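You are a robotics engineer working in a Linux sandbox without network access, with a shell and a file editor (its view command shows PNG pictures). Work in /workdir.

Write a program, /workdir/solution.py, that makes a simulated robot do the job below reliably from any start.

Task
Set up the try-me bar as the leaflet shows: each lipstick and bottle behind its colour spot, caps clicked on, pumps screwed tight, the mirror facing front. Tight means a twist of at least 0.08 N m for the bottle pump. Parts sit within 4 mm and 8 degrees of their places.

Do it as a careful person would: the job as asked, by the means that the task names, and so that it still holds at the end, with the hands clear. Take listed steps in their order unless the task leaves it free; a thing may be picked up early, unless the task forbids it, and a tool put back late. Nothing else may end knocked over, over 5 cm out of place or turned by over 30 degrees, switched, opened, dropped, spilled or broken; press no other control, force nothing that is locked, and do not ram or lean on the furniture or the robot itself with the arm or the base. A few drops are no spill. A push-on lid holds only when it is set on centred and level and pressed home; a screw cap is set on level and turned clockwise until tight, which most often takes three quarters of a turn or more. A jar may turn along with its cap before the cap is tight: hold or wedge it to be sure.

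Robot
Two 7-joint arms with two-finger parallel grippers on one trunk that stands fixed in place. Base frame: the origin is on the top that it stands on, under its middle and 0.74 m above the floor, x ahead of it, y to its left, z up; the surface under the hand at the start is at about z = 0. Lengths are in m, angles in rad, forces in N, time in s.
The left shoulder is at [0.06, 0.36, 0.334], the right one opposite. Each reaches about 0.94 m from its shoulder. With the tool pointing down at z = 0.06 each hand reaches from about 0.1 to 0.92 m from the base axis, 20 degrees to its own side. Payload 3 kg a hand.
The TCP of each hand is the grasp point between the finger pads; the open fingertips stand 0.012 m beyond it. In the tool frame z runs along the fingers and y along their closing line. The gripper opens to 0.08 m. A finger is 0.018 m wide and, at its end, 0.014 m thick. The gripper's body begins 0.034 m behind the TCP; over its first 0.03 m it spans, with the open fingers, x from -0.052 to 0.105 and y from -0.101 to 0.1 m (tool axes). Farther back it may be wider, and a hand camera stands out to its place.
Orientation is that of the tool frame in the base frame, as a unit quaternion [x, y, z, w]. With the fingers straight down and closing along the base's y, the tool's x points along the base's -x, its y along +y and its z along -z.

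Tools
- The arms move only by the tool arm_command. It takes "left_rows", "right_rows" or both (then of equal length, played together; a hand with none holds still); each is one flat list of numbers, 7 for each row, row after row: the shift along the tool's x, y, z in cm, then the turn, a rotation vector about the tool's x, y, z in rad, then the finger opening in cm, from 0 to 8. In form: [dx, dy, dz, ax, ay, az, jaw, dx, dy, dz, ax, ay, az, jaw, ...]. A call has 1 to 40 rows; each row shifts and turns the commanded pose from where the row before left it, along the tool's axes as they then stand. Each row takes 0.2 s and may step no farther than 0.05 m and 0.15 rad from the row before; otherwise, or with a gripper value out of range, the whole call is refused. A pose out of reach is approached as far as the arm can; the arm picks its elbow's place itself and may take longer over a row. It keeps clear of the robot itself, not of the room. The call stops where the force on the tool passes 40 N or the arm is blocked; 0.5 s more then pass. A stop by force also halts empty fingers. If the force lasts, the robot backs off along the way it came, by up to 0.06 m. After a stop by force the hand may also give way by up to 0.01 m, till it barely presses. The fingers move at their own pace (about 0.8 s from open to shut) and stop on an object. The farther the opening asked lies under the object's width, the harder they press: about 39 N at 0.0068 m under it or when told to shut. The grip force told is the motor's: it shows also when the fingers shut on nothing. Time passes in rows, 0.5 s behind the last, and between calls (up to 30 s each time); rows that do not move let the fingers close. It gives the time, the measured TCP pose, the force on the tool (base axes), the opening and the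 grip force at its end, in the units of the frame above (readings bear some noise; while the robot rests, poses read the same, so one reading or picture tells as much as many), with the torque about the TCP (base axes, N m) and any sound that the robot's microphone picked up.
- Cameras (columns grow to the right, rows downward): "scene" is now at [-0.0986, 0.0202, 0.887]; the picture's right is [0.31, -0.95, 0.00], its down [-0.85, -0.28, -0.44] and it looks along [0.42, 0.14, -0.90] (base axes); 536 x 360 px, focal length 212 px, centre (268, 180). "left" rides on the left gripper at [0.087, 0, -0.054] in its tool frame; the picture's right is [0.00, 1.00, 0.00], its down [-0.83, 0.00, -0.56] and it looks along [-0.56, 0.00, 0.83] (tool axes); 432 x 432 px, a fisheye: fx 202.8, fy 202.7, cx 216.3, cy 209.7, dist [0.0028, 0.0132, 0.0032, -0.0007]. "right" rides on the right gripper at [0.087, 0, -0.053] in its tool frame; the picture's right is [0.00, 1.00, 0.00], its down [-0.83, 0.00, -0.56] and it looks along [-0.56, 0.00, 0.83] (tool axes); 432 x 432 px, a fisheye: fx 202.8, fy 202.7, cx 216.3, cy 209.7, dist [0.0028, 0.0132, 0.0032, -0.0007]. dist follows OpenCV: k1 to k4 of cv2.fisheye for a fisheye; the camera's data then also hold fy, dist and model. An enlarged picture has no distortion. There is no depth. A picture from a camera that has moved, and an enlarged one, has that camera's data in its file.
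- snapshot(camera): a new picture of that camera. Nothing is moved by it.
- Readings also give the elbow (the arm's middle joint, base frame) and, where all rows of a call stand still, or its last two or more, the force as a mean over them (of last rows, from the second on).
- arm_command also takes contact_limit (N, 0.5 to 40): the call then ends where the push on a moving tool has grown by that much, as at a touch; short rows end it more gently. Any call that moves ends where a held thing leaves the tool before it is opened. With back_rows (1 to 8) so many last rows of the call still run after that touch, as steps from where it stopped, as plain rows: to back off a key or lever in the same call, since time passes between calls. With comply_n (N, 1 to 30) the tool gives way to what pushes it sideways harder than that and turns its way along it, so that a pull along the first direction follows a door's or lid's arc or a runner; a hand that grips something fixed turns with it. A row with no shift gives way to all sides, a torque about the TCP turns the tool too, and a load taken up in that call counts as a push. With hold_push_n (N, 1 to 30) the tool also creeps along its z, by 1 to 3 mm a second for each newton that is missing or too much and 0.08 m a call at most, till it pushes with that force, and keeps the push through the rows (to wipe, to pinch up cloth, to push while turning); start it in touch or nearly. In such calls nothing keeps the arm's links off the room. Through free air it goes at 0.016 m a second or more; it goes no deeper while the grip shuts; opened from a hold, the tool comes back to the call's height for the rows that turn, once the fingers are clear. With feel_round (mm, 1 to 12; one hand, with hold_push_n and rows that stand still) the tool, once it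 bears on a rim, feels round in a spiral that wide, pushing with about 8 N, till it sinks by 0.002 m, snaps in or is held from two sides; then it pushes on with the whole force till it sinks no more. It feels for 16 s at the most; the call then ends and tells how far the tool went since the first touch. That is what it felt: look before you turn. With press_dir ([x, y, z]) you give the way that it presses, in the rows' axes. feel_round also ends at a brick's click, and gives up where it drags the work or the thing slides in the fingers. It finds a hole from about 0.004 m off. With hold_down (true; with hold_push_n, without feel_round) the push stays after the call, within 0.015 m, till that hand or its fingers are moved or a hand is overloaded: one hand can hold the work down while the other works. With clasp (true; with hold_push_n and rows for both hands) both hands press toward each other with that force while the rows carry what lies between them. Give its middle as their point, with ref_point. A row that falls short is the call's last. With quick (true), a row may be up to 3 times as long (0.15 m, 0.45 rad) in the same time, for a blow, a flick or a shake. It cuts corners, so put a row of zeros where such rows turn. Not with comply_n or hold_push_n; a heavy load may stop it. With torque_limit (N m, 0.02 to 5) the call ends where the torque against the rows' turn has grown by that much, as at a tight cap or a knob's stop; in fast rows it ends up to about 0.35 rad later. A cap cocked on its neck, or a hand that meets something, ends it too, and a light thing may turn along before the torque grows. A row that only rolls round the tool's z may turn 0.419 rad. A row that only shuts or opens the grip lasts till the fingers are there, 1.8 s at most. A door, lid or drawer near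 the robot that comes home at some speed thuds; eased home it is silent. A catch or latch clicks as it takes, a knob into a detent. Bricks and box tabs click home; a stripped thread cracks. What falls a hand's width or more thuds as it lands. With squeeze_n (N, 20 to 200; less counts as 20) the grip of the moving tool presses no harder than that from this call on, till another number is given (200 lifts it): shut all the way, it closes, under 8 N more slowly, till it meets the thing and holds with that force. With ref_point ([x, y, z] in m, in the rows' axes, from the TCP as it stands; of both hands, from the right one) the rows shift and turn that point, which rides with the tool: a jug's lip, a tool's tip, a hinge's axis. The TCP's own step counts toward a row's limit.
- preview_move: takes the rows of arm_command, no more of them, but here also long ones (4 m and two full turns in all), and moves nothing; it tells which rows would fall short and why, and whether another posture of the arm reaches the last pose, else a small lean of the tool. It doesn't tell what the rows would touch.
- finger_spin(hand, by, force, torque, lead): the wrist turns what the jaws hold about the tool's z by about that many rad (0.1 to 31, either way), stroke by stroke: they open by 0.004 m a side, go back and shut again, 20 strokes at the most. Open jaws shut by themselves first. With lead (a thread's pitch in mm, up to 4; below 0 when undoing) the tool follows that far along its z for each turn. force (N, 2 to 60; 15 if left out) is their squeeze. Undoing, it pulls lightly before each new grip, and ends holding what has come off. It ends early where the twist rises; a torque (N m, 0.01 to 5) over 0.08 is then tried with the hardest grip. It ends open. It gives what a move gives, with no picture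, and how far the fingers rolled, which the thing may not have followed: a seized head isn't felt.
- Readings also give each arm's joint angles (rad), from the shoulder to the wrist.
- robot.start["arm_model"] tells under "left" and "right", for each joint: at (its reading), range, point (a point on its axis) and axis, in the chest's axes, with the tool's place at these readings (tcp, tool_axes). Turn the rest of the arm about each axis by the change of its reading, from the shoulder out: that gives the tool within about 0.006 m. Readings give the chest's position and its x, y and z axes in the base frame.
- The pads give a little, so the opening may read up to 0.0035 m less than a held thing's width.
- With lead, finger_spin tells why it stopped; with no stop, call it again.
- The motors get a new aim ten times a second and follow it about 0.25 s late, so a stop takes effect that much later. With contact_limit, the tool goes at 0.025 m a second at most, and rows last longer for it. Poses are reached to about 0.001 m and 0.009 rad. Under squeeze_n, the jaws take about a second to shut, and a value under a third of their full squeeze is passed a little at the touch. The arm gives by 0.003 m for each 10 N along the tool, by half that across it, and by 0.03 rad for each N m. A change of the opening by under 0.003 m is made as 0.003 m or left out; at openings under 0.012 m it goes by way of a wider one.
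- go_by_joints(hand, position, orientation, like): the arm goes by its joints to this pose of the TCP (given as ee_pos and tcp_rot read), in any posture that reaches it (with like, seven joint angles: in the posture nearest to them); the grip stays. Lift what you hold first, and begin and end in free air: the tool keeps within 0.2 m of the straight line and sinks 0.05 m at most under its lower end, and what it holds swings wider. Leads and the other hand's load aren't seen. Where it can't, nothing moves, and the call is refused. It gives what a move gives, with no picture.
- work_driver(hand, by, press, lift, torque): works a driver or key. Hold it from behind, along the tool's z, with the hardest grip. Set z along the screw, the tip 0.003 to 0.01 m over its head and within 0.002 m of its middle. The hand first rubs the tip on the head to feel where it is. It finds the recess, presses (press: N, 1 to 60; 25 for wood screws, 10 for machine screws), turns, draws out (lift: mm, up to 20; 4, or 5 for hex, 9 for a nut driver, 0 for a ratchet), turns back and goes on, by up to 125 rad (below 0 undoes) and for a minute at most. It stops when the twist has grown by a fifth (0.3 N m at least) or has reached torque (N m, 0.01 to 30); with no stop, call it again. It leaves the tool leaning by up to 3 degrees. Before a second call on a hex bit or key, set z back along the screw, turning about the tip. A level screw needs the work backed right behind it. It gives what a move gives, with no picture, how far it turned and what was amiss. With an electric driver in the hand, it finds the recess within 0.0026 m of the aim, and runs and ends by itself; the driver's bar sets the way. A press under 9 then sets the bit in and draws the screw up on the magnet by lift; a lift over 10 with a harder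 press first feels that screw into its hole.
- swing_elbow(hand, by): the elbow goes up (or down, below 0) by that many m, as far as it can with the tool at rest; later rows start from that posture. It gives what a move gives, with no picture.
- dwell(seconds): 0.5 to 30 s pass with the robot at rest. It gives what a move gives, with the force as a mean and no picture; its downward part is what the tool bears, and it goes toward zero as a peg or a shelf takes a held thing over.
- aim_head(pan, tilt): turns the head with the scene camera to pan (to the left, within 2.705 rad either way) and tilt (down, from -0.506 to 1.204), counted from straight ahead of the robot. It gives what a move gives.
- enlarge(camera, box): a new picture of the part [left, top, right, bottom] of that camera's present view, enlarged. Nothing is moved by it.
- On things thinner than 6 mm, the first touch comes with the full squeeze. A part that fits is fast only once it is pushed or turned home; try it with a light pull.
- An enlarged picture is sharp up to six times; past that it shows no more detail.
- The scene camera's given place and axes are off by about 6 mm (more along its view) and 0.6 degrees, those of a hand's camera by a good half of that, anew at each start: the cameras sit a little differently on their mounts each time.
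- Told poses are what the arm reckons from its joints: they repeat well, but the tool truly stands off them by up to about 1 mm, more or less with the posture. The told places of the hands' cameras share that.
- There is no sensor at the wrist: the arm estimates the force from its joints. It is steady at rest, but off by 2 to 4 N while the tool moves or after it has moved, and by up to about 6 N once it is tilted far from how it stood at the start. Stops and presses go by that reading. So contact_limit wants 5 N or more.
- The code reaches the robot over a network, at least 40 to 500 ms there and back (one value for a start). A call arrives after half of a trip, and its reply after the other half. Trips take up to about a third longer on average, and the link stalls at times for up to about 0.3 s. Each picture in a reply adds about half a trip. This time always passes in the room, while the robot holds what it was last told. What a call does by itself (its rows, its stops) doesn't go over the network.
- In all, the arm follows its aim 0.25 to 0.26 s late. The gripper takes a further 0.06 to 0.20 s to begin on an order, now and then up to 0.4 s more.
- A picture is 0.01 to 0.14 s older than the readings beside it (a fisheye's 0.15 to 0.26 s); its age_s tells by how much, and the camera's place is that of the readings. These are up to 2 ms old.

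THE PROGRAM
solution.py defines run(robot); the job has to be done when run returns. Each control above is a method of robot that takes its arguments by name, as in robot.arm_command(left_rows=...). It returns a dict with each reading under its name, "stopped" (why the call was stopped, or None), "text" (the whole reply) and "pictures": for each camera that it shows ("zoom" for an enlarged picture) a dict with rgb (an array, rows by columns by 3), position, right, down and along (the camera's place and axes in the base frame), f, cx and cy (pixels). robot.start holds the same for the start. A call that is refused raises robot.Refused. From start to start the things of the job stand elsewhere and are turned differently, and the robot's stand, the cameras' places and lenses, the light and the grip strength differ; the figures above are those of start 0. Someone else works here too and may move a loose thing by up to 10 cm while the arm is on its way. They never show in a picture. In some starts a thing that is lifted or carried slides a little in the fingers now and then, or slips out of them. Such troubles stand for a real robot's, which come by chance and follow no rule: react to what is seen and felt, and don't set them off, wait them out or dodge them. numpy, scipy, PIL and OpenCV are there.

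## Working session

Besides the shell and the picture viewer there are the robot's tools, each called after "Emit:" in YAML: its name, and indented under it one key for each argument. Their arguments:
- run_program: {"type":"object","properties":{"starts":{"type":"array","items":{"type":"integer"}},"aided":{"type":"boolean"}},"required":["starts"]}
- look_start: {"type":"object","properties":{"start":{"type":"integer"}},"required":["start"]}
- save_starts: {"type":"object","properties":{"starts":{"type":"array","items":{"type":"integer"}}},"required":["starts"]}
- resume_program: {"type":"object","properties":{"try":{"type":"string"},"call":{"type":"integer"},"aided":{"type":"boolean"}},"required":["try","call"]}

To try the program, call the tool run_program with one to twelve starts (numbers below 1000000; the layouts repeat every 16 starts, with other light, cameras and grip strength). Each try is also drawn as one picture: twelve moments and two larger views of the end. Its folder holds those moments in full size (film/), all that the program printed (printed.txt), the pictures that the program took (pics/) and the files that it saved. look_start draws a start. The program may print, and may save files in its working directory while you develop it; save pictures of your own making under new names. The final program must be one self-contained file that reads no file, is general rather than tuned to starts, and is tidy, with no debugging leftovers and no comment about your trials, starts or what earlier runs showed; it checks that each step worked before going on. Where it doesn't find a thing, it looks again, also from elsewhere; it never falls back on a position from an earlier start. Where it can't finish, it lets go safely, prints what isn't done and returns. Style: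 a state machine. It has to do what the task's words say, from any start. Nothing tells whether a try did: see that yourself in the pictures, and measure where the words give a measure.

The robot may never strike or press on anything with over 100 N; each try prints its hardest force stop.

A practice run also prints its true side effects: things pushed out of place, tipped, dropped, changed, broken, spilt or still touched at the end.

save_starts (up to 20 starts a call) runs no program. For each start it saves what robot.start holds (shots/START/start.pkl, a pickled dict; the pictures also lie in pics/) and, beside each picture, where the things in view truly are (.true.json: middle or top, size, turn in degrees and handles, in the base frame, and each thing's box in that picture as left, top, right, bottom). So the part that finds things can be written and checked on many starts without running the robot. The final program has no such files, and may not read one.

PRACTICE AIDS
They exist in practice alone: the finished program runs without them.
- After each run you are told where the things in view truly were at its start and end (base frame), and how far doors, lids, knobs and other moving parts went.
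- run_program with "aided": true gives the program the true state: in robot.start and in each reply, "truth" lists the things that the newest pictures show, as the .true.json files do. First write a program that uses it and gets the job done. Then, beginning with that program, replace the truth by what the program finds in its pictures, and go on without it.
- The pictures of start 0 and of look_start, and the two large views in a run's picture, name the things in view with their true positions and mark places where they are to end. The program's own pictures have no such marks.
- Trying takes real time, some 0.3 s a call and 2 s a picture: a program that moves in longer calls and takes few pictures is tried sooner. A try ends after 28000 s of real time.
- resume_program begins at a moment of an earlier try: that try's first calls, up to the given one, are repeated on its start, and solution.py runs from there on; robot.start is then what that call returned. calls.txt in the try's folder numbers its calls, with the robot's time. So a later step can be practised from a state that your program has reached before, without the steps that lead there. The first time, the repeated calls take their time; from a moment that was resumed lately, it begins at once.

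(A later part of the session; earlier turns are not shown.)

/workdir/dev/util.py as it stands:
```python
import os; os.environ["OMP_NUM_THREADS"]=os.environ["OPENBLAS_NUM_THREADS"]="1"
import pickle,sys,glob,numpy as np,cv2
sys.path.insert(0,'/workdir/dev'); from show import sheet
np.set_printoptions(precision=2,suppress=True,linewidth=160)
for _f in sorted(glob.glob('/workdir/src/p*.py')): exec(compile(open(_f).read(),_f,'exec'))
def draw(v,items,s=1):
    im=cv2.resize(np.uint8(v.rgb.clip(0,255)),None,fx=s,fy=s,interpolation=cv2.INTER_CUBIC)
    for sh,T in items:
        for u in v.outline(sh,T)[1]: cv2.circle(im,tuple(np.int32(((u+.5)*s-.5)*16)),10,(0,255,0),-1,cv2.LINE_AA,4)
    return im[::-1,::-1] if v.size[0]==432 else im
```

```bash
cd /workdir; sed -n 1,290p src/p7*.py
```

```text
# ---------------------------------------------------------------- the job

BAR_VANTAGES = ((0.04, 0.08, 0.27, 30), (0.02, -0.06, 0.21, 0), (0, 0.07, 0.2, -90),
                (0.02, -0.1, 0.29, -90), (-0.02, 0, 0.23, -150))
VANTAGES = (((0.21, 0.08), (0.3, 0.08, -80)), ((0.52, 0.17), (0.42, 0.14, 0)), ((0.38, 0.42), (0.42, 0.3, 70)),
            ((0.38, 0.42), (0.55, 0.29, 105)), ((0.36, 0.22), (0.42, 0.34, -100)), ((0.38, 0.42), (0.48, 0.6, -91)))
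NUDGES = np.array([(0, 0), (1.2, 0), (-1.2, 0), (0.5, 1.1), (-0.5, -1.1), (0.7, -1.1), (-0.7, 1.1),
                   (2.2, 0.5), (-2.2, -0.5), (2.2, -0.7), (-2.2, 0.7)]) * MM
OVER_GRIP, HOVER = 45 * MM, 4 * MM
EASY = 16
MOVES_PER_THING, MISSES_PER_THING, SETBACKS_PER_PLACE, SETBACKS_IN_ALL = 10, 6, 9, 30

State = enum.Enum("State", "CALIBRATE SURVEY EXAMINE CHOOSE PREPARE APPROACH TOUCH REACH SHIFT GRIP CARRY SET_DOWN SEAT "
                           "CLICK SCREW RELEASE INSPECT RECOVER VERIFY FINISH END")


def patch(x, y, half):
    return corners_of((x - half, y - half, 0), (x + half, y + half, 0.06))


def vantage(arm, T):
    """A pose within easy reach in which the hand points down from about the upright pose T."""
    return arm.within_reach(upright(np.clip(T[0, 3], 0.22, 0.55), *T[1:3, 3], yaw_of(T)) @ DOWN)


def overlook(T):
    return raised(T, 0.28 - T[2, 3])


class Job:
    """The state machine: each state is the method of its name, which returns the next state.

    views are those of the last survey; in_hand is the pose of the carried thing in the tool's frame.
    """

    def __init__(self, robot):
        self.rig, self.table = Rig(robot), Table()
        self.steps, self.views = [], []
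        self.plan = self.in_hand = None
        self.surveys = self.setbacks = 0

    def run(self):
        state = State.CALIBRATE
        while state is not State.END:
            try:
                state = getattr(self, state.name.lower())()
            except (Setback, self.rig.robot.Refused) as setback:
                print(f"{state.name.lower()}: {setback}")
                self.setbacks += 1
                state = State.END if state is State.FINISH else State.RECOVER
        undone = [place.name for place in self.places if not place.done] if self.steps else ["everything"]
        print("Not done: " + ", ".join(undone) if undone else "The try-me bar is set up.")

    # ---- states

    def calibrate(self):
        """Finds the bar, mends the three cameras on its spots and reads the spots' colours."""
        self.find_backdrop()
        bar = self.table.bar.pose = self.seek_bar()
        views = []
        for arm in self.rig.arms:
            views += self.bar_views(arm, BAR_VANTAGES)
            bar = calibrate(arm.camera, views[-len(BAR_VANTAGES):], bar, 0.05)
        self.make_way()
        views.append(self.rig.look(BAR.shape.around(bar, 20 * MM)))
        self.table.bar.pose = calibrate(self.rig.camera, views[-1:], bar, 1e-5)
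        self.steps = leaflet_steps(views, bar)
        return State.SURVEY

    def survey(self):
        """Looks over the whole table, each time from other sides, for what has moved or is lost."""
        views = self.views = list(self.hand_views())
        self.find_backdrop()
        views.append(self.rig.look(*(corners_of((x, y, 0), (x + 0.22, y + 0.4, 0.04))
                                     for x in (0.09, 0.29, 0.49) for y in (-0.53, -0.15, 0.23))))
        self.table.review_bar(views)
        self.table.review(views, self.loose_things(), ALIKE_PERHAPS)
        self.review_places(views, [place for place in self.places if place.thing])
        self.table.search(views)
        self.review_places(views, [place for place in self.places if not place.thing])
        self.table.map_clutter(views)
        return State.EXAMINE

    def examine(self):
        """Looks from close by wherever the survey hints at a thing that is still lost, as it may lie there."""
        lost = [thing for thing in self.table.things if thing.pose is None and thing.kind.badge]
        for thing in (thing for thing in lost if thing.misses < MISSES_PER_THING):
            if not any(self.look_round(thing, lead) for lead in self.table.leads(self.views, thing)):
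                thing.misses += 1
        self.table.map_clutter(self.views)
        for thing in lost:
            if thing.pose is None and thing.misses < MISSES_PER_THING / 2:
                raise Setback(f"the {thing.kind.name} is not in sight")
        return State.CHOOSE

    def choose(self):
        """Plans the next move of the first step that is still open."""
        self.plan = None
        for step in self.steps:
            places = [place for place in step if not place.done and place.setbacks < SETBACKS_PER_PLACE
                      and (place.on is None or place.on.done)]
            if places:
                plans = next(filter(None, self.options(places)), None)
                if plans:
                    self.plan = min(plans, key=lambda plan: plan.cost)
                    return State.PREPARE
                for place in places:
                    place.setbacks += 3
                raise Setback(f"the {places[0].kind.name} is not in sight, or not in reach")
        return State.VERIFY

    def prepare(self):
        """Brings the arm into play and makes sure that it can go all the way."""
        plan, arm = self.plan, self.plan.arm
        ends = [T @ plan.hold for T in (plan.thing.pose, plan.goal) if T is not None]
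        self.make_way(arm)
        arm.swing(np.mean([arm.posture(T)[1] for T in ends]))
        there = [*self.way(arm, arm.aim, overlook(ends[0]), None, 0.2), *steps_between(overlook(ends[0]), ends[0], 0.1)]
        onward = self.way(arm, ends[0], ends[-1], (plan.thing.kind.shape, inverse(plan.hold)), 0.2)
        if arm.reaches(there + onward):
            return State.APPROACH
        arm.doubts.append((ends[-1] if arm.reaches(there) else ends[0], OUT_OF_REACH))
        return State.CHOOSE

    def approach(self):
        """Goes over the thing and makes sure that it and its neighbours are still there."""
        arm, thing, hold = self.plan.arm, self.plan.thing, self.plan.hold
        arm.jaw = self.plan.opening
        self.travel(arm, overlook(thing.pose @ hold))
        near = [other for other in self.loose_things() if gap(other.pose, thing.pose) < 0.2 and not other.fallen]
        self.table.review([arm.look(patch(*thing.pose[:2, 3], 0.11))], near, ALIKE_STILL)
        for other in near:
            if other.pose is None:
                raise Setback(f"the {other.kind.name} is no longer where it was")
        return State.TOUCH if self.plan.place is ROLLED else State.REACH

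    def touch(self):
        """Sets the fingertips lightly on a lying thing."""
        if abs(self.plan.arm.sink_to(self.centre()[2, 3], 8 * MM)) > 6 * MM:
            raise Setback(f"the fingertips did not meet the {self.plan.thing.kind.name}")
        return State.SHIFT

    def reach(self):
        """Centres the fingers over the thing and lowers them beside it."""
        arm, thing, goal = self.plan.arm, self.plan.thing, self.centre()
        if arm.sink_to(goal[2, 3] + 2 * MM * thing.fallen) > 2.5 * MM:
            raise Setback(f"the hand met something beside the {thing.kind.name}")
        arm.settle(goal)
        if self.plan.place is PUSHED:
            return State.SHIFT
        return State.SCREW if self.plan.goal is None and thing.kind is PUMP else State.GRIP

    def shift(self):
        """Rolls or pushes a lying thing gently towards free ground."""
        arm, place, shift = self.plan.arm, self.plan.place, (self.plan.goal - self.plan.thing.pose)[:3, 3]
        arm.play(steps_between(arm.aim, pose(stroke(place, shift)) @ arm.aim, max(2.5 * MM, norm(shift) / 35)),
                 contact_limit=15 if place is ROLLED else 9)
        if place is PUSHED:
            arm.move(pose(-4 * MM * unit(shift)) @ arm.aim)
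        arm.move(raised(arm.aim, 60 * MM))
        return State.INSPECT

    def grip(self):
        """Shuts the fingers on the thing and sees how it sits between them."""
        arm, thing, shape = self.plan.arm, self.plan.thing, self.plan.thing.kind.shape
        self.rig.heard = ""
        arm.grip(0, thing.kind.squeeze)
        if abs(arm.opening - self.plan.width) > 4 * MM:
            raise Setback(f"the fingers did not close on the {thing.kind.name}")
        if self.plan.goal is None:
            return State.CLICK
        self.in_hand = inverse(self.plan.hold)
        T = arm.tool @ self.in_hand
        T = raised(T, thing.pose[2, 3] - T[2, 3])
        view = arm.look(shape.around(T, 12 * MM)).behind(self.table.screens(thing))
        T = search_edges([view], shape, [T], spread_over(3.2 * MM, 0.8 * MM), 0.4 * MM)
        thing.pose = fit_edges([view], shape, T, (1, 1, 0, 0, 0, 0))
        self.in_hand = inverse(arm.tool) @ thing.pose
        thing.lose()
        return State.CARRY

    def carry(self):
        """Brings the thing over its place."""
        plan = self.plan
        self.travel(plan.arm, raised(plan.goal, plan.place.entry + 20 * MM) @ inverse(self.in_hand))
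        return State.SET_DOWN if plan.place is ASIDE else State.SEAT

    def set_down(self):
        """Lowers the thing till the table bears it."""
        if self.plan.arm.sink_to((self.plan.goal @ inverse(self.in_hand))[2, 3], 6 * MM) > ASIDE.rim:
            raise Setback(f"the {self.plan.thing.kind.name} meets something above the table")
        return State.RELEASE

    def seat(self):
        """Lines the thing up with its place by sight, then tries round about till it goes all the way down."""
        arm, place = self.plan.arm, self.plan.place
        in_hand = self.measure_load()
        goal = self.measure_goal() @ inverse(in_hand)
        arm.move(raised(goal, place.entry + HOVER))
        if arm.sink_to(goal[2, 3] + place.rim + HOVER) < HOVER:
            for nudge in NUDGES:
                shift = apply(upright(yaw=yaw_of(goal)), (*nudge, place.rim + HOVER))
                arm.settle(pose(shift) @ goal, in_hand[:3, 3])
                if arm.sink_to(goal[2, 3] + place.loose, 5 * MM) < 0.6 * (place.rim - place.loose):
                    return State.CLICK if place.kind is CAP else State.RELEASE
        raise Setback(f"the {self.plan.thing.kind.name} does not go down into its place")

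    def click(self):
        """Presses the cap till it snaps home; one that stays silent a second time was home already."""
        for force in (14, 19, 25):
            if "snap" not in self.rig.heard:
                self.plan.arm.feel_down(12 * MM, force)
        self.plan.place.done = "snap" in self.rig.heard or self.plan.goal is None
        return State.RELEASE

    def screw(self):
        """Turns the pump, stroke by stroke, till it is tight."""
        arm, start = self.plan.arm, self.plan.arm.aim
        for _ in range(24):
            reply = self.rig.act("finger_spin", hand=arm.side, by=STROKE, force=20, torque=0.13, lead=3)
            arm.aim = arm.tool
            if reply["stopped"]:
                break
            arm.move(raised(start, arm.tool[2, 3] - start[2, 3]))
        if "torque asked for" not in str(reply["stopped"]):
            raise Setback("the pump did not get tight")
        self.plan.place.done = True
        return State.RELEASE

    def release(self):
        """Opens the fingers and lifts them off the thing."""
        arm = self.plan.arm
        arm.grip(self.plan.opening)
        arm.move(raised(arm.aim, 60 * MM))
        return State.INSPECT

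    def inspect(self):
        """Makes sure that the thing has stayed where it was put."""
        arm, thing, place, self.in_hand = self.plan.arm, self.plan.thing, self.plan.place, None
        if place in self.places:
            place.thing = thing
            self.review_places([arm.look(thing.kind.shape.around(self.seat_of(place), 15 * MM))], [place])
            if place.thing is None or (self.plan.goal is None and not place.done):
                raise Setback(f"the {thing.kind.name} is off its place")
            return State.CHOOSE
        thing.pose = self.plan.goal
        thing.moves += 1
        if not thing.fallen:
            self.look_closely(arm, thing)
        elif not self.look_round(thing, apply(thing.pose, thing.kind.shape.middle)):
            raise Setback(f"the {thing.kind.name} is not where it was put")
        return State.CHOOSE

    def recover(self):
        """With the thing still in the hand, tries once more, then puts it back; else lets go and takes stock."""
        plan, self.plan = self.plan, None
        in_hand, self.in_hand = self.in_hand, None
        if plan:
            arm = plan.arm
            plan.tries += 1
            plan.place.setbacks += 1
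            if in_hand is not None:
                arm.grip(0, plan.thing.kind.squeeze)
            if in_hand is not None and arm.holding:
                arm.doubts.append((plan.goal @ plan.hold, 8))
                if plan.tries == 2:
                    plan.place, plan.goal = ASIDE, plan.thing.trace
                if plan.tries < 5:
                    self.plan, self.in_hand = plan, in_hand
                    return State.CARRY
                arm.sink_to(0)
            elif plan.thing.pose is not None:
                arm.doubts.append((plan.thing.pose @ plan.hold, 8))
            if arm.jaw == 0:
                arm.grip(arm.opening + JAW_SLACK)
            arm.move(raised(arm.aim, max(0.2 - arm.aim[2, 3], 0)))
            arm.grip(WIDE_OPEN)
        if self.setbacks > SETBACKS_IN_ALL:
            return State.FINISH
        return State.SURVEY if self.steps else State.CALIBRATE

    def verify(self):
        """Makes sure that all that was done still holds."""
        done = [place for place in self.places if place.done]
        views = self.bar_views(min(self.rig.arms, key=lambda arm: arm.sign * arm.aim[1, 3]), BAR_VANTAGES[::3], 0.1)
        self.make_way()
        views.append(self.rig.look(BAR.shape.around(raised(self.table.bar.pose, 50 * MM), 55 * MM)))
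        self.table.review_bar(views)
```

```bash
cd /workdir; sed -n 291,540p src/p7*.py; cat dev/dbg.py dev/log.py
```

```text
        self.review_places(views, done)
        for place in done:
            if not place.done:
                place.setbacks += 3
                raise Setback(f"the {place.name} is no longer in its place")
        return State.FINISH

    def finish(self):
        """Takes both hands away."""
        self.make_way()
        return State.END

    # ---- what is known

    @property
    def places(self):
        return [place for step in self.steps for place in step]

    def seat_of(self, place):
        return self.table.bar.pose @ place.seat

    def loose_things(self):
        placed = [place.thing for place in self.places]
        return [thing for thing in self.table.things[2:] if thing.pose is not None and thing not in placed]

    def wanted(self, places):
        return [thing for thing in self.loose_things() if any(place.kind is thing.kind for place in places)]

    def review_places(self, views, places):
        """Notes in which of the places the views show their things; what bears another thing is there, too."""
        for place in places[::-1]:
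            thing = place.thing or next(iter(self.table.lost(place.kind)), None)
            if thing and (place.on is None or place.on.thing):
                shares = {height: self.table.share_seen(views, thing, raised(self.seat_of(place), height))
                          for height in {0, place.loose}}
                height = 0 if shares[0] + (0.2 if place.done else -0.2) > shares[place.loose] else place.loose
                there = max(shares.values()) > (0.5 if place.on else 0.3)
                there |= any(top.on is place and top.thing for top in self.places)
                thing.lose()
                place.thing, thing.pose = (thing, raised(self.seat_of(place), height)) if there else (None, None)
                place.done = there and not height and (place.done or not place.on)

    def relief(self, *but, coming=(), fixtures=True):
        shapes = [*self.table.screens(*but), *coming]
        if fixtures:
            shapes += [STAND, (WALL, self.rig.wall), *(arm.column for arm in self.rig.arms)]
        return Relief(np.concatenate([self.table.clutter, *(apply(T, shape.skin(3 * MM)) for shape, T in shapes)]))

    # ---- planning

    def options(self, places):
        """Lists of plans that bring these places on, the most pressing first."""
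        wanted = [thing for thing in self.wanted(places) if not thing.fallen]
        fallen = [thing for thing in self.wanted(self.places) if thing.fallen and thing.moves < MOVES_PER_THING]
        for thing in fallen:
            yield from self.righting_plans(thing, places)
        for thing in fallen:
            yield list(self.planner(thing).shifts())
        for thing in fallen:
            yield self.clearing_plans(thing, places)
        yield [plan for place in places if place.thing for plan in self.planner(place.thing).fastenings(place)]
        for thing, cost in self.hemmed_in():
            yield [plan for plan in self.aside_plans(thing) + self.clearing_plans(thing) if plan.cost < cost]
        plans = [plan for thing in wanted for plan in self.planner(thing).carries(self.seats(thing, places))]
        yield [plan for plan in plans if plan.cost < EASY]
        yield plans + [plan for thing in wanted for plan in self.aside_plans(thing) + self.clearing_plans(thing)]

    def planner(self, thing, gone=(), coming=()):
        return Planner(self.rig.arms, self.relief(thing, *gone, coming=coming), thing)

    def placing_cost(self, thing, **changes):
        plans = self.planner(thing, **changes).carries(self.seats(thing, self.places))
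        return min((plan.cost for plan in plans), default=np.inf)

    def seats(self, thing, places):
        """Those of the places that wait for the thing and have no other thing lying over them, with their poses."""
        def covered(place):
            skin = apply(raised(self.seat_of(place), place.entry), place.kind.shape.skin(6 * MM))
            return any(other.kind.shape.distance(apply(inverse(other.pose), skin)).min() < 0
                       for other in self.loose_things() if other.fallen and other is not thing)

        return [(place, self.seat_of(place)) for place in places
                if place.kind is thing.kind and not place.thing and not covered(place)]

    def stands(self, thing):
        """Where the thing can be stood for a while: on a free spot of the table, or the mirror in its rest."""
        if thing.kind is PUMP or thing.moves >= MOVES_PER_THING:
            return []
        if thing.kind is MIRROR:
            return [(IN_REST, rest.pose @ upright(z=MIRROR.stance[2, 3], yaw=yaw))
                    for rest in self.table.known(REST) for yaw in (0, np.pi)]
        return [(ASIDE, upright(*spot, yaw_of(self.table.bar.pose) + yaw))
                for spot in self.relief(thing).free_spots() for yaw in {0, thing.kind.shape.period / 2}]

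    def aside_plans(self, thing):
        return self.planner(thing).carries(self.stands(thing), self.seats(thing, self.places))

    def righting_plans(self, thing, places):
        """Lists of plans for a fallen thing: it is stood up for a new grip or put straight in place, at once
        or after it has been laid down another way round, on the table or, if it is the mirror, on its rest."""
        planner, stands = self.planner(thing), self.stands(thing)
        beds = planner.beds(*((*rest.pose[:2, 3], REST.shape.high[2]) for rest in self.table.known(REST) if thing.kind is MIRROR))
        for stops in range(3):
            yield planner.carries(*[beds] * stops, stands, self.seats(thing, self.places))
            yield planner.carries(*[beds] * stops, self.seats(thing, places))

    def clearing_plans(self, thing, places=()):
        """The plans to put what stands in the way of this thing aside, or in one of the places."""
        near = [other for other in self.wanted(self.places) if other is not thing and gap(other.pose, thing.pose) < 0.14]
        plans = []
        for other in near if thing.fallen or self.placing_cost(thing, gone=near) < np.inf else ():
            then = min(self.placing_cost(thing, gone=[other]), 50 + 300 * gap(other.pose, thing.pose))
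            aside = [plan for plan in self.aside_plans(other) if gap(plan.goal, thing.pose) > 0.14]
            plans += [replace(plan, cost=plan.cost + then - EASY / 2)
                      for plan in aside + self.planner(other).carries(self.seats(other, places))]
        return plans

    def hemmed_in(self):
        """The loose things that will be hard to place once the steps before theirs are done, each with that cost."""
        gone, coming = [], []
        for step in self.steps:
            gone += self.wanted(step)
            for thing in self.wanted(step):
                if any(gap(T, thing.pose) < 0.13 for _, T in coming):
                    cost = self.placing_cost(thing, gone=gone, coming=coming)
                    if cost > 2 * EASY:
                        yield thing, cost
            coming += [(place.kind.shape, self.seat_of(place)) for place in step if not place.thing]

    # ---- moving

    def make_way(self, arm=None):
        """Parks each arm but this one."""
        for other in sorted(self.rig.arms, key=lambda other: other.sign * other.aim[1, 3]):
            if other is not arm:
                other.park()

    def way(self, arm, start, goal, load, stride):
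        """The poses that take a hand over everything on its way; load is a shape and its pose in the hand."""
        relief, parts = self.relief(fixtures=False), [(hand_shape(opening), np.eye(4)) for opening in (0, 80)]
        skin = np.concatenate([apply(T, shape.skin(8 * MM)) for shape, T in parts + ([load] if load else [])])
        across = arm.route(*(raised(T, -T[2, 3]) for T in (start, goal)), 0, 0.025)
        level = max(relief.rise(np.concatenate([apply(T, skin), arm.underside(T)])) for T in across)
        return arm.route(start, goal, level, stride)

    def travel(self, arm, goal):
        load = None if self.in_hand is None else (self.plan.thing.kind.shape, self.in_hand)
        arm.follow(self.way(arm, arm.aim, goal, load, 0.035))

    # ---- looking

    def look_from(self, arm, goal, points):
        self.make_way(arm)
        if abs(arm.posture(goal)[1] - arm.posture(arm.aim)[1]) > 0.9:
            arm.swing(arm.posture(goal)[1])
        self.travel(arm, goal)
        return arm.look(points)

    def bar_views(self, arm, vantages, height=0.0):
        """Views of the bar, and of the room over it up to this height."""
        bar = self.table.bar.pose
        room = np.concatenate([BAR.shape.around(raised(bar, z), 15 * MM) for z in (0, height)])
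        poses = [upright(bar[0, 3] + x, bar[1, 3] + y * arm.sign, z, yaw * DEG * arm.sign) for x, y, z, yaw in vantages]
        return [self.look_from(arm, vantage(arm, T), room) for T in poses]

    def hand_views(self):
        """Views of all the table from the hands, from other sides each time."""
        swing = upright(yaw=0.6 * np.sin(2 * self.surveys))
        self.surveys += 1
        for arm, ((u, v), (x, y, yaw)) in itertools.product(self.rig.arms, VANTAGES):
            T = upright(u, v * arm.sign) @ swing @ upright(x - u, (y - v) * arm.sign, 0.31, yaw * DEG * arm.sign)
            if strain(arm, upright(MM) @ arm.within_reach(T @ DOWN)) < np.inf:
                yield self.look_from(arm, vantage(arm, T), patch(u, v * arm.sign, 0.15))

    def views_round(self, point, half):
        """Close views of the patch round a point, from up to four sides."""
        relief = self.relief()
        ring = [upright(*point[:2], 0.21, yaw * DEG) @ upright(-0.05) @ DOWN for yaw in range(0, 360, 20)]
        ring = [T for T in ring if not relief.crowding(T, WIDE_OPEN) and not relief.blinds(T, point)]
        arm, ring = max(((arm, [T for T in ring if strain(arm, T) < 2]) for arm in self.rig.arms),
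                        key=lambda pair: len(pair[1]))
        ring.sort(key=lambda T: arm.posture(T)[2])
        return [self.look_from(arm, T, patch(*point[:2], half)) for T in ring[::max((len(ring) - 1) // 3, 2)]]

    def look_round(self, thing, lead):
        """Looks from all sides for the thing near the lead. Returns whether it is there."""
        thing.lose()
        views = self.views_round(lead, 0.09 if thing.kind is MIRROR else 0.07)
        if views:
            self.table.identify(views, thing, lead)
        return thing.pose is not None

    def find_backdrop(self):
        self.make_way()
        view = self.rig.look(corners_of((0.42, -0.3, 0), (0.75, 0.4, 0.27)))
        self.table.leaflet.pose = find_leaflet(view)
        self.rig.wall = find_wall(view, self.table.leaflet.pose)

    def seek_bar(self):
        for view in itertools.chain([self.rig.look(corners_of((0.15, -0.3, 0), (0.6, 0.35, 0)))], self.hand_views()):
            bar = find_bar(view)
            if bar is not None:
                return bar
        raise Setback("the bar is not in sight")

    def look_closely(self, arm, thing):
        view = arm.look(thing.kind.shape.around(thing.pose, 12 * MM)).behind(self.table.screens(thing))
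        T = fit_resting([view], thing.kind.shape, thing.pose, 9 * MM, (0, -6 * DEG, 6 * DEG))
        thing.pose = T if outline_share([view], thing.kind.shape, T) > 0.35 else None
        if thing.pose is None:
            raise Setback(f"the {thing.kind.name} is not where it should be")

    def centre(self):
        """Brings the fingers right over the thing by sight. Returns the tool's pose for the hold."""
        arm, thing, hold = self.plan.arm, self.plan.thing, self.plan.hold
        for _ in range(3):
            before = thing.pose
            arm.move(raised(before @ hold, OVER_GRIP))
            self.look_closely(arm, thing)
            if gap(before, thing.pose) < 2 * MM and norm(turn_of(inverse(before) @ thing.pose)) < 4 * DEG:
                break
        arm.settle(raised(thing.pose @ hold, OVER_GRIP))
        return thing.pose @ hold

    def measure_load(self):
        """The pose that the carried thing now has in the tool's frame."""
        arm, shape = self.plan.arm, self.plan.thing.kind.shape
        T = arm.tool @ self.in_hand
        view = arm.look(np.concatenate([shape.around(raised(T, z), 8 * MM) for z in (0, -12 * MM)]))
        return inverse(arm.tool) @ fit_held(view, shape, T)

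    def measure_goal(self):
        """The plan's goal as the working hand's camera sees it: by the thing to go on, or by the bar."""
        arm, place = self.plan.arm, self.plan.place
        if place.on or place is IN_REST:
            mark = place.on.thing if place.on else self.table.known(REST)[0]
            points = mark.kind.shape.around(mark.pose, 10 * MM)
        else:
            mark = self.table.bar
            points = apply(mark.pose, (place.seat[0, 3], -20 * MM, BAR_TOP * MM)) + spread_over(0.08, 0.08)
        view = arm.look(points).behind([*self.table.screens(mark), (self.plan.thing.kind.shape, arm.tool @ self.in_hand)])
        T = fit_resting([view], mark.kind.shape, mark.pose, 5 * MM)
        if outline_share([view], mark.kind.shape, T) < 0.3:
            raise Setback(f"the {mark.kind.name} is not where it was")
        return T @ inverse(mark.pose) @ self.plan.goal


def run(robot):
    Job(robot).run()

# ---- development logging
import pickle as _pk, time as _time, traceback as _tb, sys as _sys
LOG=[]; JOB=[None]; DET=[]; TRUTH=globals().get('TRUTH',('measure_load','inspect','grip')); SEEN={}
def det(*a): DET.append(' '.join(str(x) for x in a))
_print=print
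def print(*a): det('PRINT',*a); _print(*a)
def _six(T): return f"{np.round(T[:3,3]/MM,1)}{np.round(turn_of(T)/DEG,1)}"
_act=Rig.act
def _extra(r): return [l for l in r['text'].split('\n') if not l.startswith(('t:','left','right','chest','head','stopped','truth','stops so'))]
def _act2(self,control,**a):
    if control=='go_by_joints' and abs(self.readings[a['hand']+'_joint angles'][2])>.8: det('    joints',np.round(self.readings[a['hand']+'_joint angles'],1))
    r=_act(self,control,**a); self._n=getattr(self,'_n',0)+1
    h=a.get('hand') or ('left' if 'left_rows' in a else 'right')
    o={k[:7]:(round(v,2) if isinstance(v,float) else v) for k,v in a.items() if 'rows' not in k and k not in('hand','position','like','orientation')}
    if o or r['stopped'] or _extra(r):
        det(f"    t={r['t']} {h[0]} {o} p={np.round(np.array(r[h+'_ee_pos'])*1000,1)} F={r[h+'_force']} o={r[h+'_opening']*1000:.1f}/{r[h+'_gripper_force']}",'TOUCH' if 'as much as' in (r['stopped'] or '') else r['stopped'] or '',_extra(r) or '')
    return r
Rig.act=_act2
_vi=View.__init__
def _vi2(self,p,m,w): _vi(self,p,m,w); self._pic=p
View.__init__=_vi2
def _wrap_look(cls):
    f=cls.look
    def look(self,*a):
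        v=f(self,*a); rig=getattr(self,'rig',self); job=JOB[0]
        names=[fr.name for fr in _tb.extract_stack() if hasattr(Job,fr.name) and fr.name!='run']
        e=dict(tag='/'.join(names),hand=self.camera.name,pic=dict(v._pic,rgb=cv2.imencode('.png',np.uint8(np.round(v._pic['rgb'])))[1]),mend=self.camera.mend,white=self.camera.white,t=rig.readings['t'],
               readings={k:x for k,x in rig.readings.items() if k.startswith(('left','right'))},things=[t.pose for t in job.table.things],
               in_hand=None if job.in_hand is None else job.in_hand.copy())
        if cls is Arm: e.update(tool=self.tool,opening=self.opening)
        if job.plan: e.update(thing=job.table.things.index(job.plan.thing),kind=job.plan.thing.kind.name,hold=job.plan.hold,goal=job.plan.goal)
        if 'truth' in rig.robot.start and names[-1] in TRUTH:
            e['truth']=rig.robot.snapshot(camera=self.camera.name)['truth']
            for t in e['truth']:
                c=np.array(t['centre']); old=SEEN.setdefault(t['name'],[np.array(u['centre']) for u in rig.robot.start['truth'] if u['name']==t['name']])
                if t['foot_top_z'][0]<.009 and all(norm(c-o)>.004 for o in old):
                    if len(old)>=(4 if 'cap' in t['name'] else 2 if t['name']=='bottle pump' else 1): det('  MOVED',t['name'],c,'tilt',t['tilt'],'from',old if len(old)<3 else '','seen at',e['tag'],len(LOG))
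                    old.append(c)
            k=job.plan.thing.kind.name.split()[-1]
            ts=[t for t in e['truth'] if t['name'].endswith(k)]
            if ts:
                t=e['true']=min(ts,key=lambda t:norm(np.array(t['centre'])-self.tool[:3,3]))
                nom=self.tool@inverse(job.plan.hold)
                if names[-1]=='measure_load': det('      true-nominal (cam,y,up)',np.round((np.array(t['centre'])-apply(nom,job.plan.thing.kind.shape.middle))@upright(yaw=yaw_of(self.tool))[:3,:3]/MM,1),'tilt',t['tilt'],'nominal tilt',round(lean_of(nom)/DEG,1))
        v._id=len(LOG); LOG.append(e); return v
    cls.look=look
_wrap_look(Arm); _wrap_look(Rig)
LAST={}
def _keep(name):
    f=globals()[name]
    def g(*a,**k): LAST[name]=r=f(*a,**k); return r
    globals()[name]=g
_keep('likeness'); _keep('outline_share')
def _after(cls,name,say,before=lambda *a:None):
    f=getattr(cls,name)
    def g(self,*a,**k):
        b=before(self,*a); r=None
        try: r=f(self,*a,**k); return r
        finally:
            try:
                s=say(self,r,b,*a)
                if s: det(s)
            except Exception as x: det('dbg',name,repr(x))
    setattr(cls,name,g)
def _plan(j,r,b):
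    p=j.plan
    if p: return f"== t={j.rig.readings['t']} {p.thing.kind.name}->{p.place.name if p.place.kind else 'roll' if p.place is ROLLED else 'push' if p.place is PUSHED else 'rest' if p.place is IN_REST else 'bed' if lean_of(p.goal)>1 else 'aside'} {p.arm.side} cost {p.cost:.1f} h{p.hold[2,3]/MM:.0f} tilt{np.arcsin(p.hold[2,0])/DEG:.0f} w{p.width/MM:.0f} at {np.round(p.thing.pose[:2,3]/MM)} cpu {_time.process_time()-b:.1f}"+(f" FALLEN {lean_of(p.thing.pose)/DEG:.0f} lean {lean_of(p.thing.pose@p.hold@DOWN)/DEG:.0f}/{lean_of(p.goal@p.hold@DOWN)/DEG:.0f} to {np.round(p.goal[:3,3]/MM)}" if p.goal is not None and p.thing.fallen else '')
_after(Job,'choose',_plan,lambda j:_time.process_time())
_after(Job,'survey',lambda j,r,b:f"survey t={j.rig.readings['t']} wall {j.rig.wall[0,3]:.3f} "+' '.join(t.kind.name[:3]+(str(np.int32(t.pose[:2,3]/MM)) if t.pose is not None else ' LOST') for t in j.table.things))
_after(Table,'identify',lambda t,r,b,v,th,lead:f"  round#{len(LOG)-len(v)}+{len(v)} {th.kind.name} lead {np.int32(lead/MM)} like {t.last[0]:.2f} "+('' if t.last[1] is None else f"at {np.round(apply(t.last[1],th.kind.shape.middle)/MM,1)} lean {lean_of(t.last[1])/DEG:.0f} axis {np.round(t.last[1][:3,2],2)} cpu {_time.process_time()-b:.0f}"),lambda *a:_time.process_time())
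_after(Job,'look_closely',lambda j,r,b,arm,t,*a:f"  close#{len(LOG)-1} {LOG[-1]['tag'].split('/')[0]} share {LAST['outline_share']:.2f} "+(_six(inverse(arm.tool)@t.pose@inverse(b)@arm.tool) if t.pose is not None else 'LOST'),lambda j,arm,t,*a:t.pose)
_after(Job,'measure_load',lambda j,r,b,*a:f"  load#{len(LOG)-1} "+_six(r@inverse(j.in_hand)))
_after(Job,'grip',lambda j,r,b,*a:j.in_hand is not None and f"  grip#{len(LOG)-1} "+_six(j.in_hand@j.plan.hold))
_after(Job,'measure_goal',lambda j,r,b,*a:j.plan.place is not ASIDE and f"  bar#{len(LOG)-1} share {LAST['outline_share']:.2f} "+(_six(inverse(j.plan.goal@j.plan.hold)@r@j.plan.hold) if r is not None else ''))
_after(Table,'share_seen',lambda t,r,b,v,th,T:f"  seen#{len(LOG)-1} {th.kind.name} {r:.2f}")
_after(Arm,'sink_to',lambda a,r,b,*g:len(g)>1 and f"  short {r/MM:.1f}")
_after(Arm,'reaches',lambda a,r,b,*g:None if r else f"  UNREACHABLE {a.side} {np.round(a.posture(g[0][-1]),2)} rows {len(g[0])}")
def run(robot):
    pm=robot.preview_move
    class R:
        def __getattr__(s,n): return getattr(robot0,n)
        def preview_move(s,**k):
            r=pm(**k)
            if 'every row is in reach' not in r['text']: det('  PREVIEW',r['text'][:500])
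            return r
    robot0=robot; robot=R()
    np.set_printoptions(precision=2,suppress=True,linewidth=200)
    try:
        JOB[0]=Job(robot); JOB[0].run()
    except Exception: print(_tb.format_exc()[-1200:])
    finally:
        _pk.dump(LOG,open('log.pkl','wb')); open('detail.txt','w').write('\n'.join(DET)+'\n'); np.save('clutter.npy',JOB[0].table.clutter)
from util import *
KINDS=[t.kind for t in Table().things]
def load(run):
    L=pickle.load(open(glob.glob(f'/workdir/runs/{run}/log.pkl')[0],'rb')); return L
def view_of(e,screens=True):
    v=View(dict(e['pic'],rgb=cv2.imdecode(e['pic']['rgb'],1)),e['mend'],e['white'])
    if 'tool' in e: v.screens=[(Shape(hand_shape(round(e['opening']/MM)).drawn),e['tool'])]
    return v
def items(e):
    it=[(k.shape,T) for k,T in zip(KINDS,e['things']) if T is not None]
    if e['in_hand'] is not None and 'tool' in e: it.append((KINDS[e['thing']].shape,e['tool']@e['in_hand']))
    return it
if __name__=='__main__':
    ims=[];lab=[]
    for spec in sys.argv[1].split(';'):
        run,ix=spec.split(':',1); L=load(run)
        for i in eval(ix,{'L':L,'tag':lambda t:[i for i,e in enumerate(L) if t in e['tag']]}):
            ims.append(draw(view_of(L[i]),items(L[i]) if len(sys.argv)<5 else [],float(sys.argv[3]))); lab.append(f"{i} {L[i]['tag']}")
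    sheet(ims,'/workdir/v/a.png',int(sys.argv[2]),1,lab)
```

```bash
cd /workdir; grep -n -v "^    t=" runs/025_start109/detail.txt | cut -c1-260 | grep -n -i "mirror\|PRINT\|survey" | head -70
```

```text
2:2:survey t=171.4 wall 0.686 bar[303  61] lea[495 111] pec[425 -42] buf[ 358 -219] rub[344 367] cor[301 312] pet[422 260] plu[228 272] pum[ 267 -164] pum[ 277 -195] pum[ 258 -133] mir[280 478] mir[280 478] swa[ 430 -156] cap[158  -8] cap[136  96] cap[193 194] c
48:101:== t=817.5 mirror->mirror left cost 12.2 h110 tilt12 w70 at [281. 478.] cpu 2.4
51:107:PRINT carry: the left hand has lost what it held
60:119:  seen#76 mirror 0.41
61:120:survey t=961.1 wall 0.686 bar[303  61] lea[491 112] pec[344 106] buf[344 172] rub[344 367] cor[301 312] pet[422 260] plu[228 272] pum[ 267 -164] pum[344 172] pum[344 106] mir[355  24] mir[280 478] swa[343 -51] cap[158  -8] cap[136  96] cap[193 194] cap[180
155:270:  seen#131 mirror 0.23
163:278:PRINT verify: the mirror is no longer in its place
180:295:  seen#144 mirror 0.33
181:296:survey t=1753.2 wall 0.686 bar[303  61] lea[491 112] pec[344 106] buf[344 172] rub[276 160] cor[276  94] pet[275  28] plu[275 -37] pum[ 267 -164] pum[344 172] pum[344 106] mir[355  24] mir[280 478] swa[343 -51] cap[276  94] cap[275  28] cap[276 160] cap[27
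191:306:  seen#147 mirror 0.20
199:314:PRINT verify: the mirror is no longer in its place
216:331:  seen#159 mirror 0.23
217:332:survey t=1878.7 wall 0.686 bar[303  61] lea[491 112] pec[344 106] buf[344 172] rub[276 160] cor[276  94] pet[275  28] plu[275 -37] pum[ 267 -164] pum[344 172] pum[344 106] mir LOST mir[280 478] swa[343 -51] cap[276  94] cap[275  28] cap[276 160] cap[275 -3
218:333:  round#160+5 mirror lead [ 515 -509   64] like 0.04 at [ 505.3 -607.6   89.5] lean 46 axis [-0.22  0.69  0.69] cpu 5
219:334:  round#165+4 mirror lead [355  -4  34] like 0.09 at [284.5  55.8 116.5] lean 178 axis [ 0.   -0.03 -1.  ] cpu 5
220:335:  round#169+4 mirror lead [355  24  72] like 0.10 at [271.3  71.1  67.2] lean 74 axis [0.31 0.91 0.28] cpu 7
221:336:PRINT examine: the mirror is not in sight
238:353:  seen#185 mirror 0.36
239:354:survey t=2073.8 wall 0.686 bar[303  61] lea[491 112] pec[344 106] buf[344 172] rub[276 160] cor[276  94] pet[275  28] plu[275 -37] pum[ 267 -164] pum[344 172] pum[344 106] mir[355  24] mir[280 478] swa[343 -51] cap[276  94] cap[275  28] cap[276 160] cap[27
249:364:  seen#188 mirror 0.22
257:372:PRINT verify: the mirror is no longer in its place
274:389:  seen#201 mirror 0.39
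275:390:survey t=2203.8 wall 0.686 bar[303  61] lea[491 112] pec[344 106] buf[344 172] rub[276 160] cor[276  94] pet[275  28] plu[275 -37] pum[ 267 -164] pum[344 172] pum[344 106] mir[355  24] mir[280 478] swa[343 -51] cap[276  94] cap[275  28] cap[276 160] cap[27
285:400:  seen#204 mirror 0.28
293:408:PRINT verify: the mirror is no longer in its place
310:425:  seen#217 mirror 0.39
311:426:survey t=2337.2 wall 0.686 bar[303  61] lea[491 112] pec[344 106] buf[344 172] rub[276 160] cor[276  94] pet[275  28] plu[275 -37] pum[ 267 -164] pum[344 172] pum[344 106] mir[355  24] mir[280 478] swa[343 -51] cap[276  94] cap[275  28] cap[276 160] cap[27
321:436:  seen#220 mirror 0.26
329:444:PRINT verify: the mirror is no longer in its place
346:461:  seen#233 mirror 0.35
347:462:survey t=2471.0 wall 0.686 bar[303  61] lea[491 112] pec[344 106] buf[344 172] rub[276 160] cor[276  94] pet[275  28] plu[275 -37] pum[ 267 -164] pum[344 172] pum[344 106] mir[355  24] mir[280 478] swa[343 -51] cap[276  94] cap[275  28] cap[276 160] cap[27
357:472:  seen#236 mirror 0.21
365:480:PRINT verify: the mirror is no longer in its place
382:497:  seen#248 mirror 0.23
383:498:survey t=2594.6 wall 0.686 bar[303  61] lea[491 112] pec[344 106] buf[344 172] rub[276 160] cor[276  94] pet[275  28] plu[275 -37] pum[ 267 -164] pum[344 172] pum[344 106] mir LOST mir[280 478] swa[343 -51] cap[276  94] cap[275  28] cap[276 160] cap[275 -3
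384:499:  round#249+4 mirror lead [ 525 -504   64] like 0.06 at [ 510.6 -683.3   48.8] lean 105 axis [-0.17 -0.95 -0.26] cpu 4
385:500:  round#253+4 mirror lead [355  15  28] like 0.09 at [243.5  80.   40.1] lean 89 axis [-0.   -1.    0.02] cpu 6
386:501:  round#257+4 mirror lead [355  24  72] like 0.08 at [303.1  41.2  84.9] lean 80 axis [0.98 0.06 0.17] cpu 6
387:502:PRINT examine: the mirror is not in sight
404:519:  seen#273 mirror 0.33
405:520:survey t=2788.5 wall 0.686 bar[303  61] lea[491 112] pec[344 106] buf[344 172] rub[276 160] cor[276  94] pet[275  28] plu[275 -37] pum[ 267 -164] pum[344 172] pum[344 106] mir[355  24] mir[280 478] swa[343 -51] cap[276  94] cap[275  28] cap[276 160] cap[27
415:530:  seen#276 mirror 0.28
423:538:PRINT verify: the mirror is no longer in its place
440:555:  seen#289 mirror 0.39
441:556:survey t=2921.5 wall 0.686 bar[303  61] lea[491 112] pec[344 106] buf[344 172] rub[276 160] cor[276  94] pet[275  28] plu[275 -37] pum[ 267 -164] pum[344 172] pum[344 106] mir[355  24] mir[280 478] swa[343 -51] cap[276  94] cap[275  28] cap[276 160] cap[27
451:566:  seen#292 mirror 0.21
459:574:PRINT verify: the mirror is no longer in its place
476:591:  seen#304 mirror 0.20
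477:592:survey t=3044.5 wall 0.686 bar[303  61] lea[491 112] pec[344 106] buf[344 172] rub[276 160] cor[276  94] pet[275  28] plu[275 -37] pum[ 267 -164] pum[344 172] pum[344 106] mir LOST mir[280 478] swa[343 -51] cap[276  94] cap[275  28] cap[276 160] cap[275 -3
478:593:  round#305+4 mirror lead [290  25  22] like 0.07 at [264.3  89.4  32.1] lean 90 axis [ 0.  1. -0.] cpu 6
479:594:  round#309+4 mirror lead [ 525 -504   64] like 0.06 at [ 510.7 -684.7   48.9] lean 102 axis [-0.19 -0.96 -0.2 ] cpu 4
480:595:  round#313+4 mirror lead [355  24  72] like 0.09 at [273.8  32.4 109.4] lean 151 axis [ 0.48  0.08 -0.87] cpu 6
497:612:PRINT Not done: mirror
```

```bash
cd /workdir; grep -n "PRINT\|^==" runs/025_start110/detail.txt | cut -c1-200 | head -50
```

```text
3:== t=172.2 pecan bottle->pecan bottle right cost 3.4 h54 tilt-0 w36 at [ 394. -171.] cpu 2.8
14:== t=239.3 buff bottle->buff bottle right cost 13.6 h60 tilt12 w36 at [ 413. -260.] cpu 2.0
29:== t=304.3 pump->pump of the pecan bottle right cost 8.1 h14 tilt-0 w25 at [ 323. -177.] cpu 3.9
48:== t=383.9 pump->pump of the pecan bottle left cost 6.1 h14 tilt-0 w25 at [409.  63.] cpu 0.2
67:== t=565.3 pump->pump of the buff bottle left cost 8.8 h14 tilt-0 w25 at [ 303. -238.] cpu 1.9
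80:== t=624.8 pump->pump of the buff bottle left cost 6.1 h14 tilt-0 w25 at [411. 129.] cpu 0.1
99:== t=790.2 swab pot->swab pot right cost 4.0 h51 tilt-12 w36 at [ 524. -136.] cpu 1.8
111:== t=852.8 mirror->mirror left cost 2.9 h110 tilt-0 w6 at [422. 444.] cpu 2.3
117:PRINT carry: the left hand has lost what it held
131:== t=999.2 plum lipstick->plum lipstick left cost 6.8 h41 tilt-12 w20 at [380. 262.] cpu 2.1
142:== t=1081.0 ruby lipstick->ruby lipstick left cost 6.9 h41 tilt-12 w20 at [386. 346.] cpu 2.4
146:PRINT reach: the hand met something beside the ruby lipstick
161:== t=1262.9 mirror->rest left cost 9.6 h110 tilt-0 w6 at [423. 449.] cpu 1.9 FALLEN 15 lean 15/0 to [423. 444.   4.]
174:== t=1320.9 mirror->mirror left cost 3.3 h110 tilt-0 w6 at [422. 447.] cpu 1.9
186:== t=1376.0 ruby lipstick->ruby lipstick left cost 7.4 h41 tilt-12 w20 at [386. 346.] cpu 1.5
197:== t=1433.0 petal lipstick->petal lipstick right cost 11.4 h41 tilt-0 w20 at [302. 200.] cpu 2.0
208:== t=1502.4 coral lipstick->coral lipstick right cost 10.9 h41 tilt-12 w20 at [276. 276.] cpu 1.8
220:== t=1559.8 cap->cap of the coral lipstick left cost 7.5 h32 tilt-0 w20 at [247.  34.] cpu 3.5
234:== t=1629.7 cap->cap of the ruby lipstick left cost 6.6 h32 tilt-0 w20 at [246.  85.] cpu 2.1
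247:== t=1684.7 cap->cap of the plum lipstick right cost 7.7 h32 tilt-0 w20 at [193. -62.] cpu 1.1
263:== t=1766.6 cap->cap of the petal lipstick right cost 8.3 h32 tilt-0 w20 at [162.  83.] cpu 0.3
276:PRINT inspect: the cap is off its place
302:PRINT examine: the petal lipstick is not in sight
324:PRINT examine: the petal lipstick is not in sight
347:== t=2563.8 cap->bed right cost 79.9 h16 tilt-58 w20 at [342.   7.] cpu 26.3 FALLEN 57 lean 25/32 to [270. 305.  10.]
356:== t=2655.2 cap->aside left cost 31.9 h32 tilt58 w20 at [268. 312.] cpu 7.7 FALLEN 89 lean 31/58 to [550. 530.   0.]
364:PRINT set_down: the cap meets something above the table
369:PRINT set_down: the cap meets something above the table
375:== t=2787.1 cap->aside left cost 36.9 h32 tilt58 w20 at [275. 310.] cpu 7.5 FALLEN 92 lean 34/58 to [370. 530.   0.]
384:PRINT set_down: the cap meets something above the table
389:PRINT set_down: the cap meets something above the table
395:== t=2914.2 cap->bed left cost 61.3 h16 tilt74 w20 at [280. 310.] cpu 25.3 FALLEN 93 lean 19/16 to [370. 510.  10.]
405:== t=3018.4 cap->aside left cost 36.8 h32 tilt58 w20 at [370. 515.] cpu 7.9 FALLEN 92 lean 34/58 to [370. 530.   0.]
413:PRINT set_down: the cap meets something above the table
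418:PRINT set_down: the cap meets something above the table
424:== t=3119.1 cap->aside left cost 37.6 h32 tilt58 w20 at [371. 522.] cpu 7.8 FALLEN 92 lean 34/58 to [550. 400.   0.]
433:PRINT set_down: the cap meets something above the table
438:PRINT set_down: the cap meets something above the table
444:== t=3222.9 cap->bed left cost 62.2 h16 tilt74 w20 at [369. 527.] cpu 26.9 FALLEN 94 lean 20/16 to [370. 510.  10.]
453:== t=3311.1 cap->aside left cost 35.7 h32 tilt58 w20 at [371. 515.] cpu 7.8 FALLEN 90 lean 32/58 to [290. 305.   0.]
461:PRINT set_down: the cap meets something above the table
466:PRINT set_down: the cap meets something above the table
472:== t=3408.8 cap->bed left cost 67.6 h16 tilt90 w20 at [372. 527.] cpu 27.1 FALLEN 89 lean 1/0 to [560. 548.  10.]
481:== t=3498.1 cap->bed left cost 60.6 h32 tilt90 w20 at [558. 544.] cpu 26.5 FALLEN 92 lean 2/0 to [370. 510.  10.]
491:PRINT choose: the petal lipstick is not in sight, or not in reach
510:PRINT choose: the petal lipstick is not in sight, or not in reach
527:PRINT choose: the petal lipstick is not in sight, or not in reach
544:== t=3936.2 cap->cap of the coral lipstick left cost 6.1 h32 tilt-0 w20 at [341.  52.] cpu 17.1
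569:PRINT Not done: petal lipstick, cap of the petal lipstick
```

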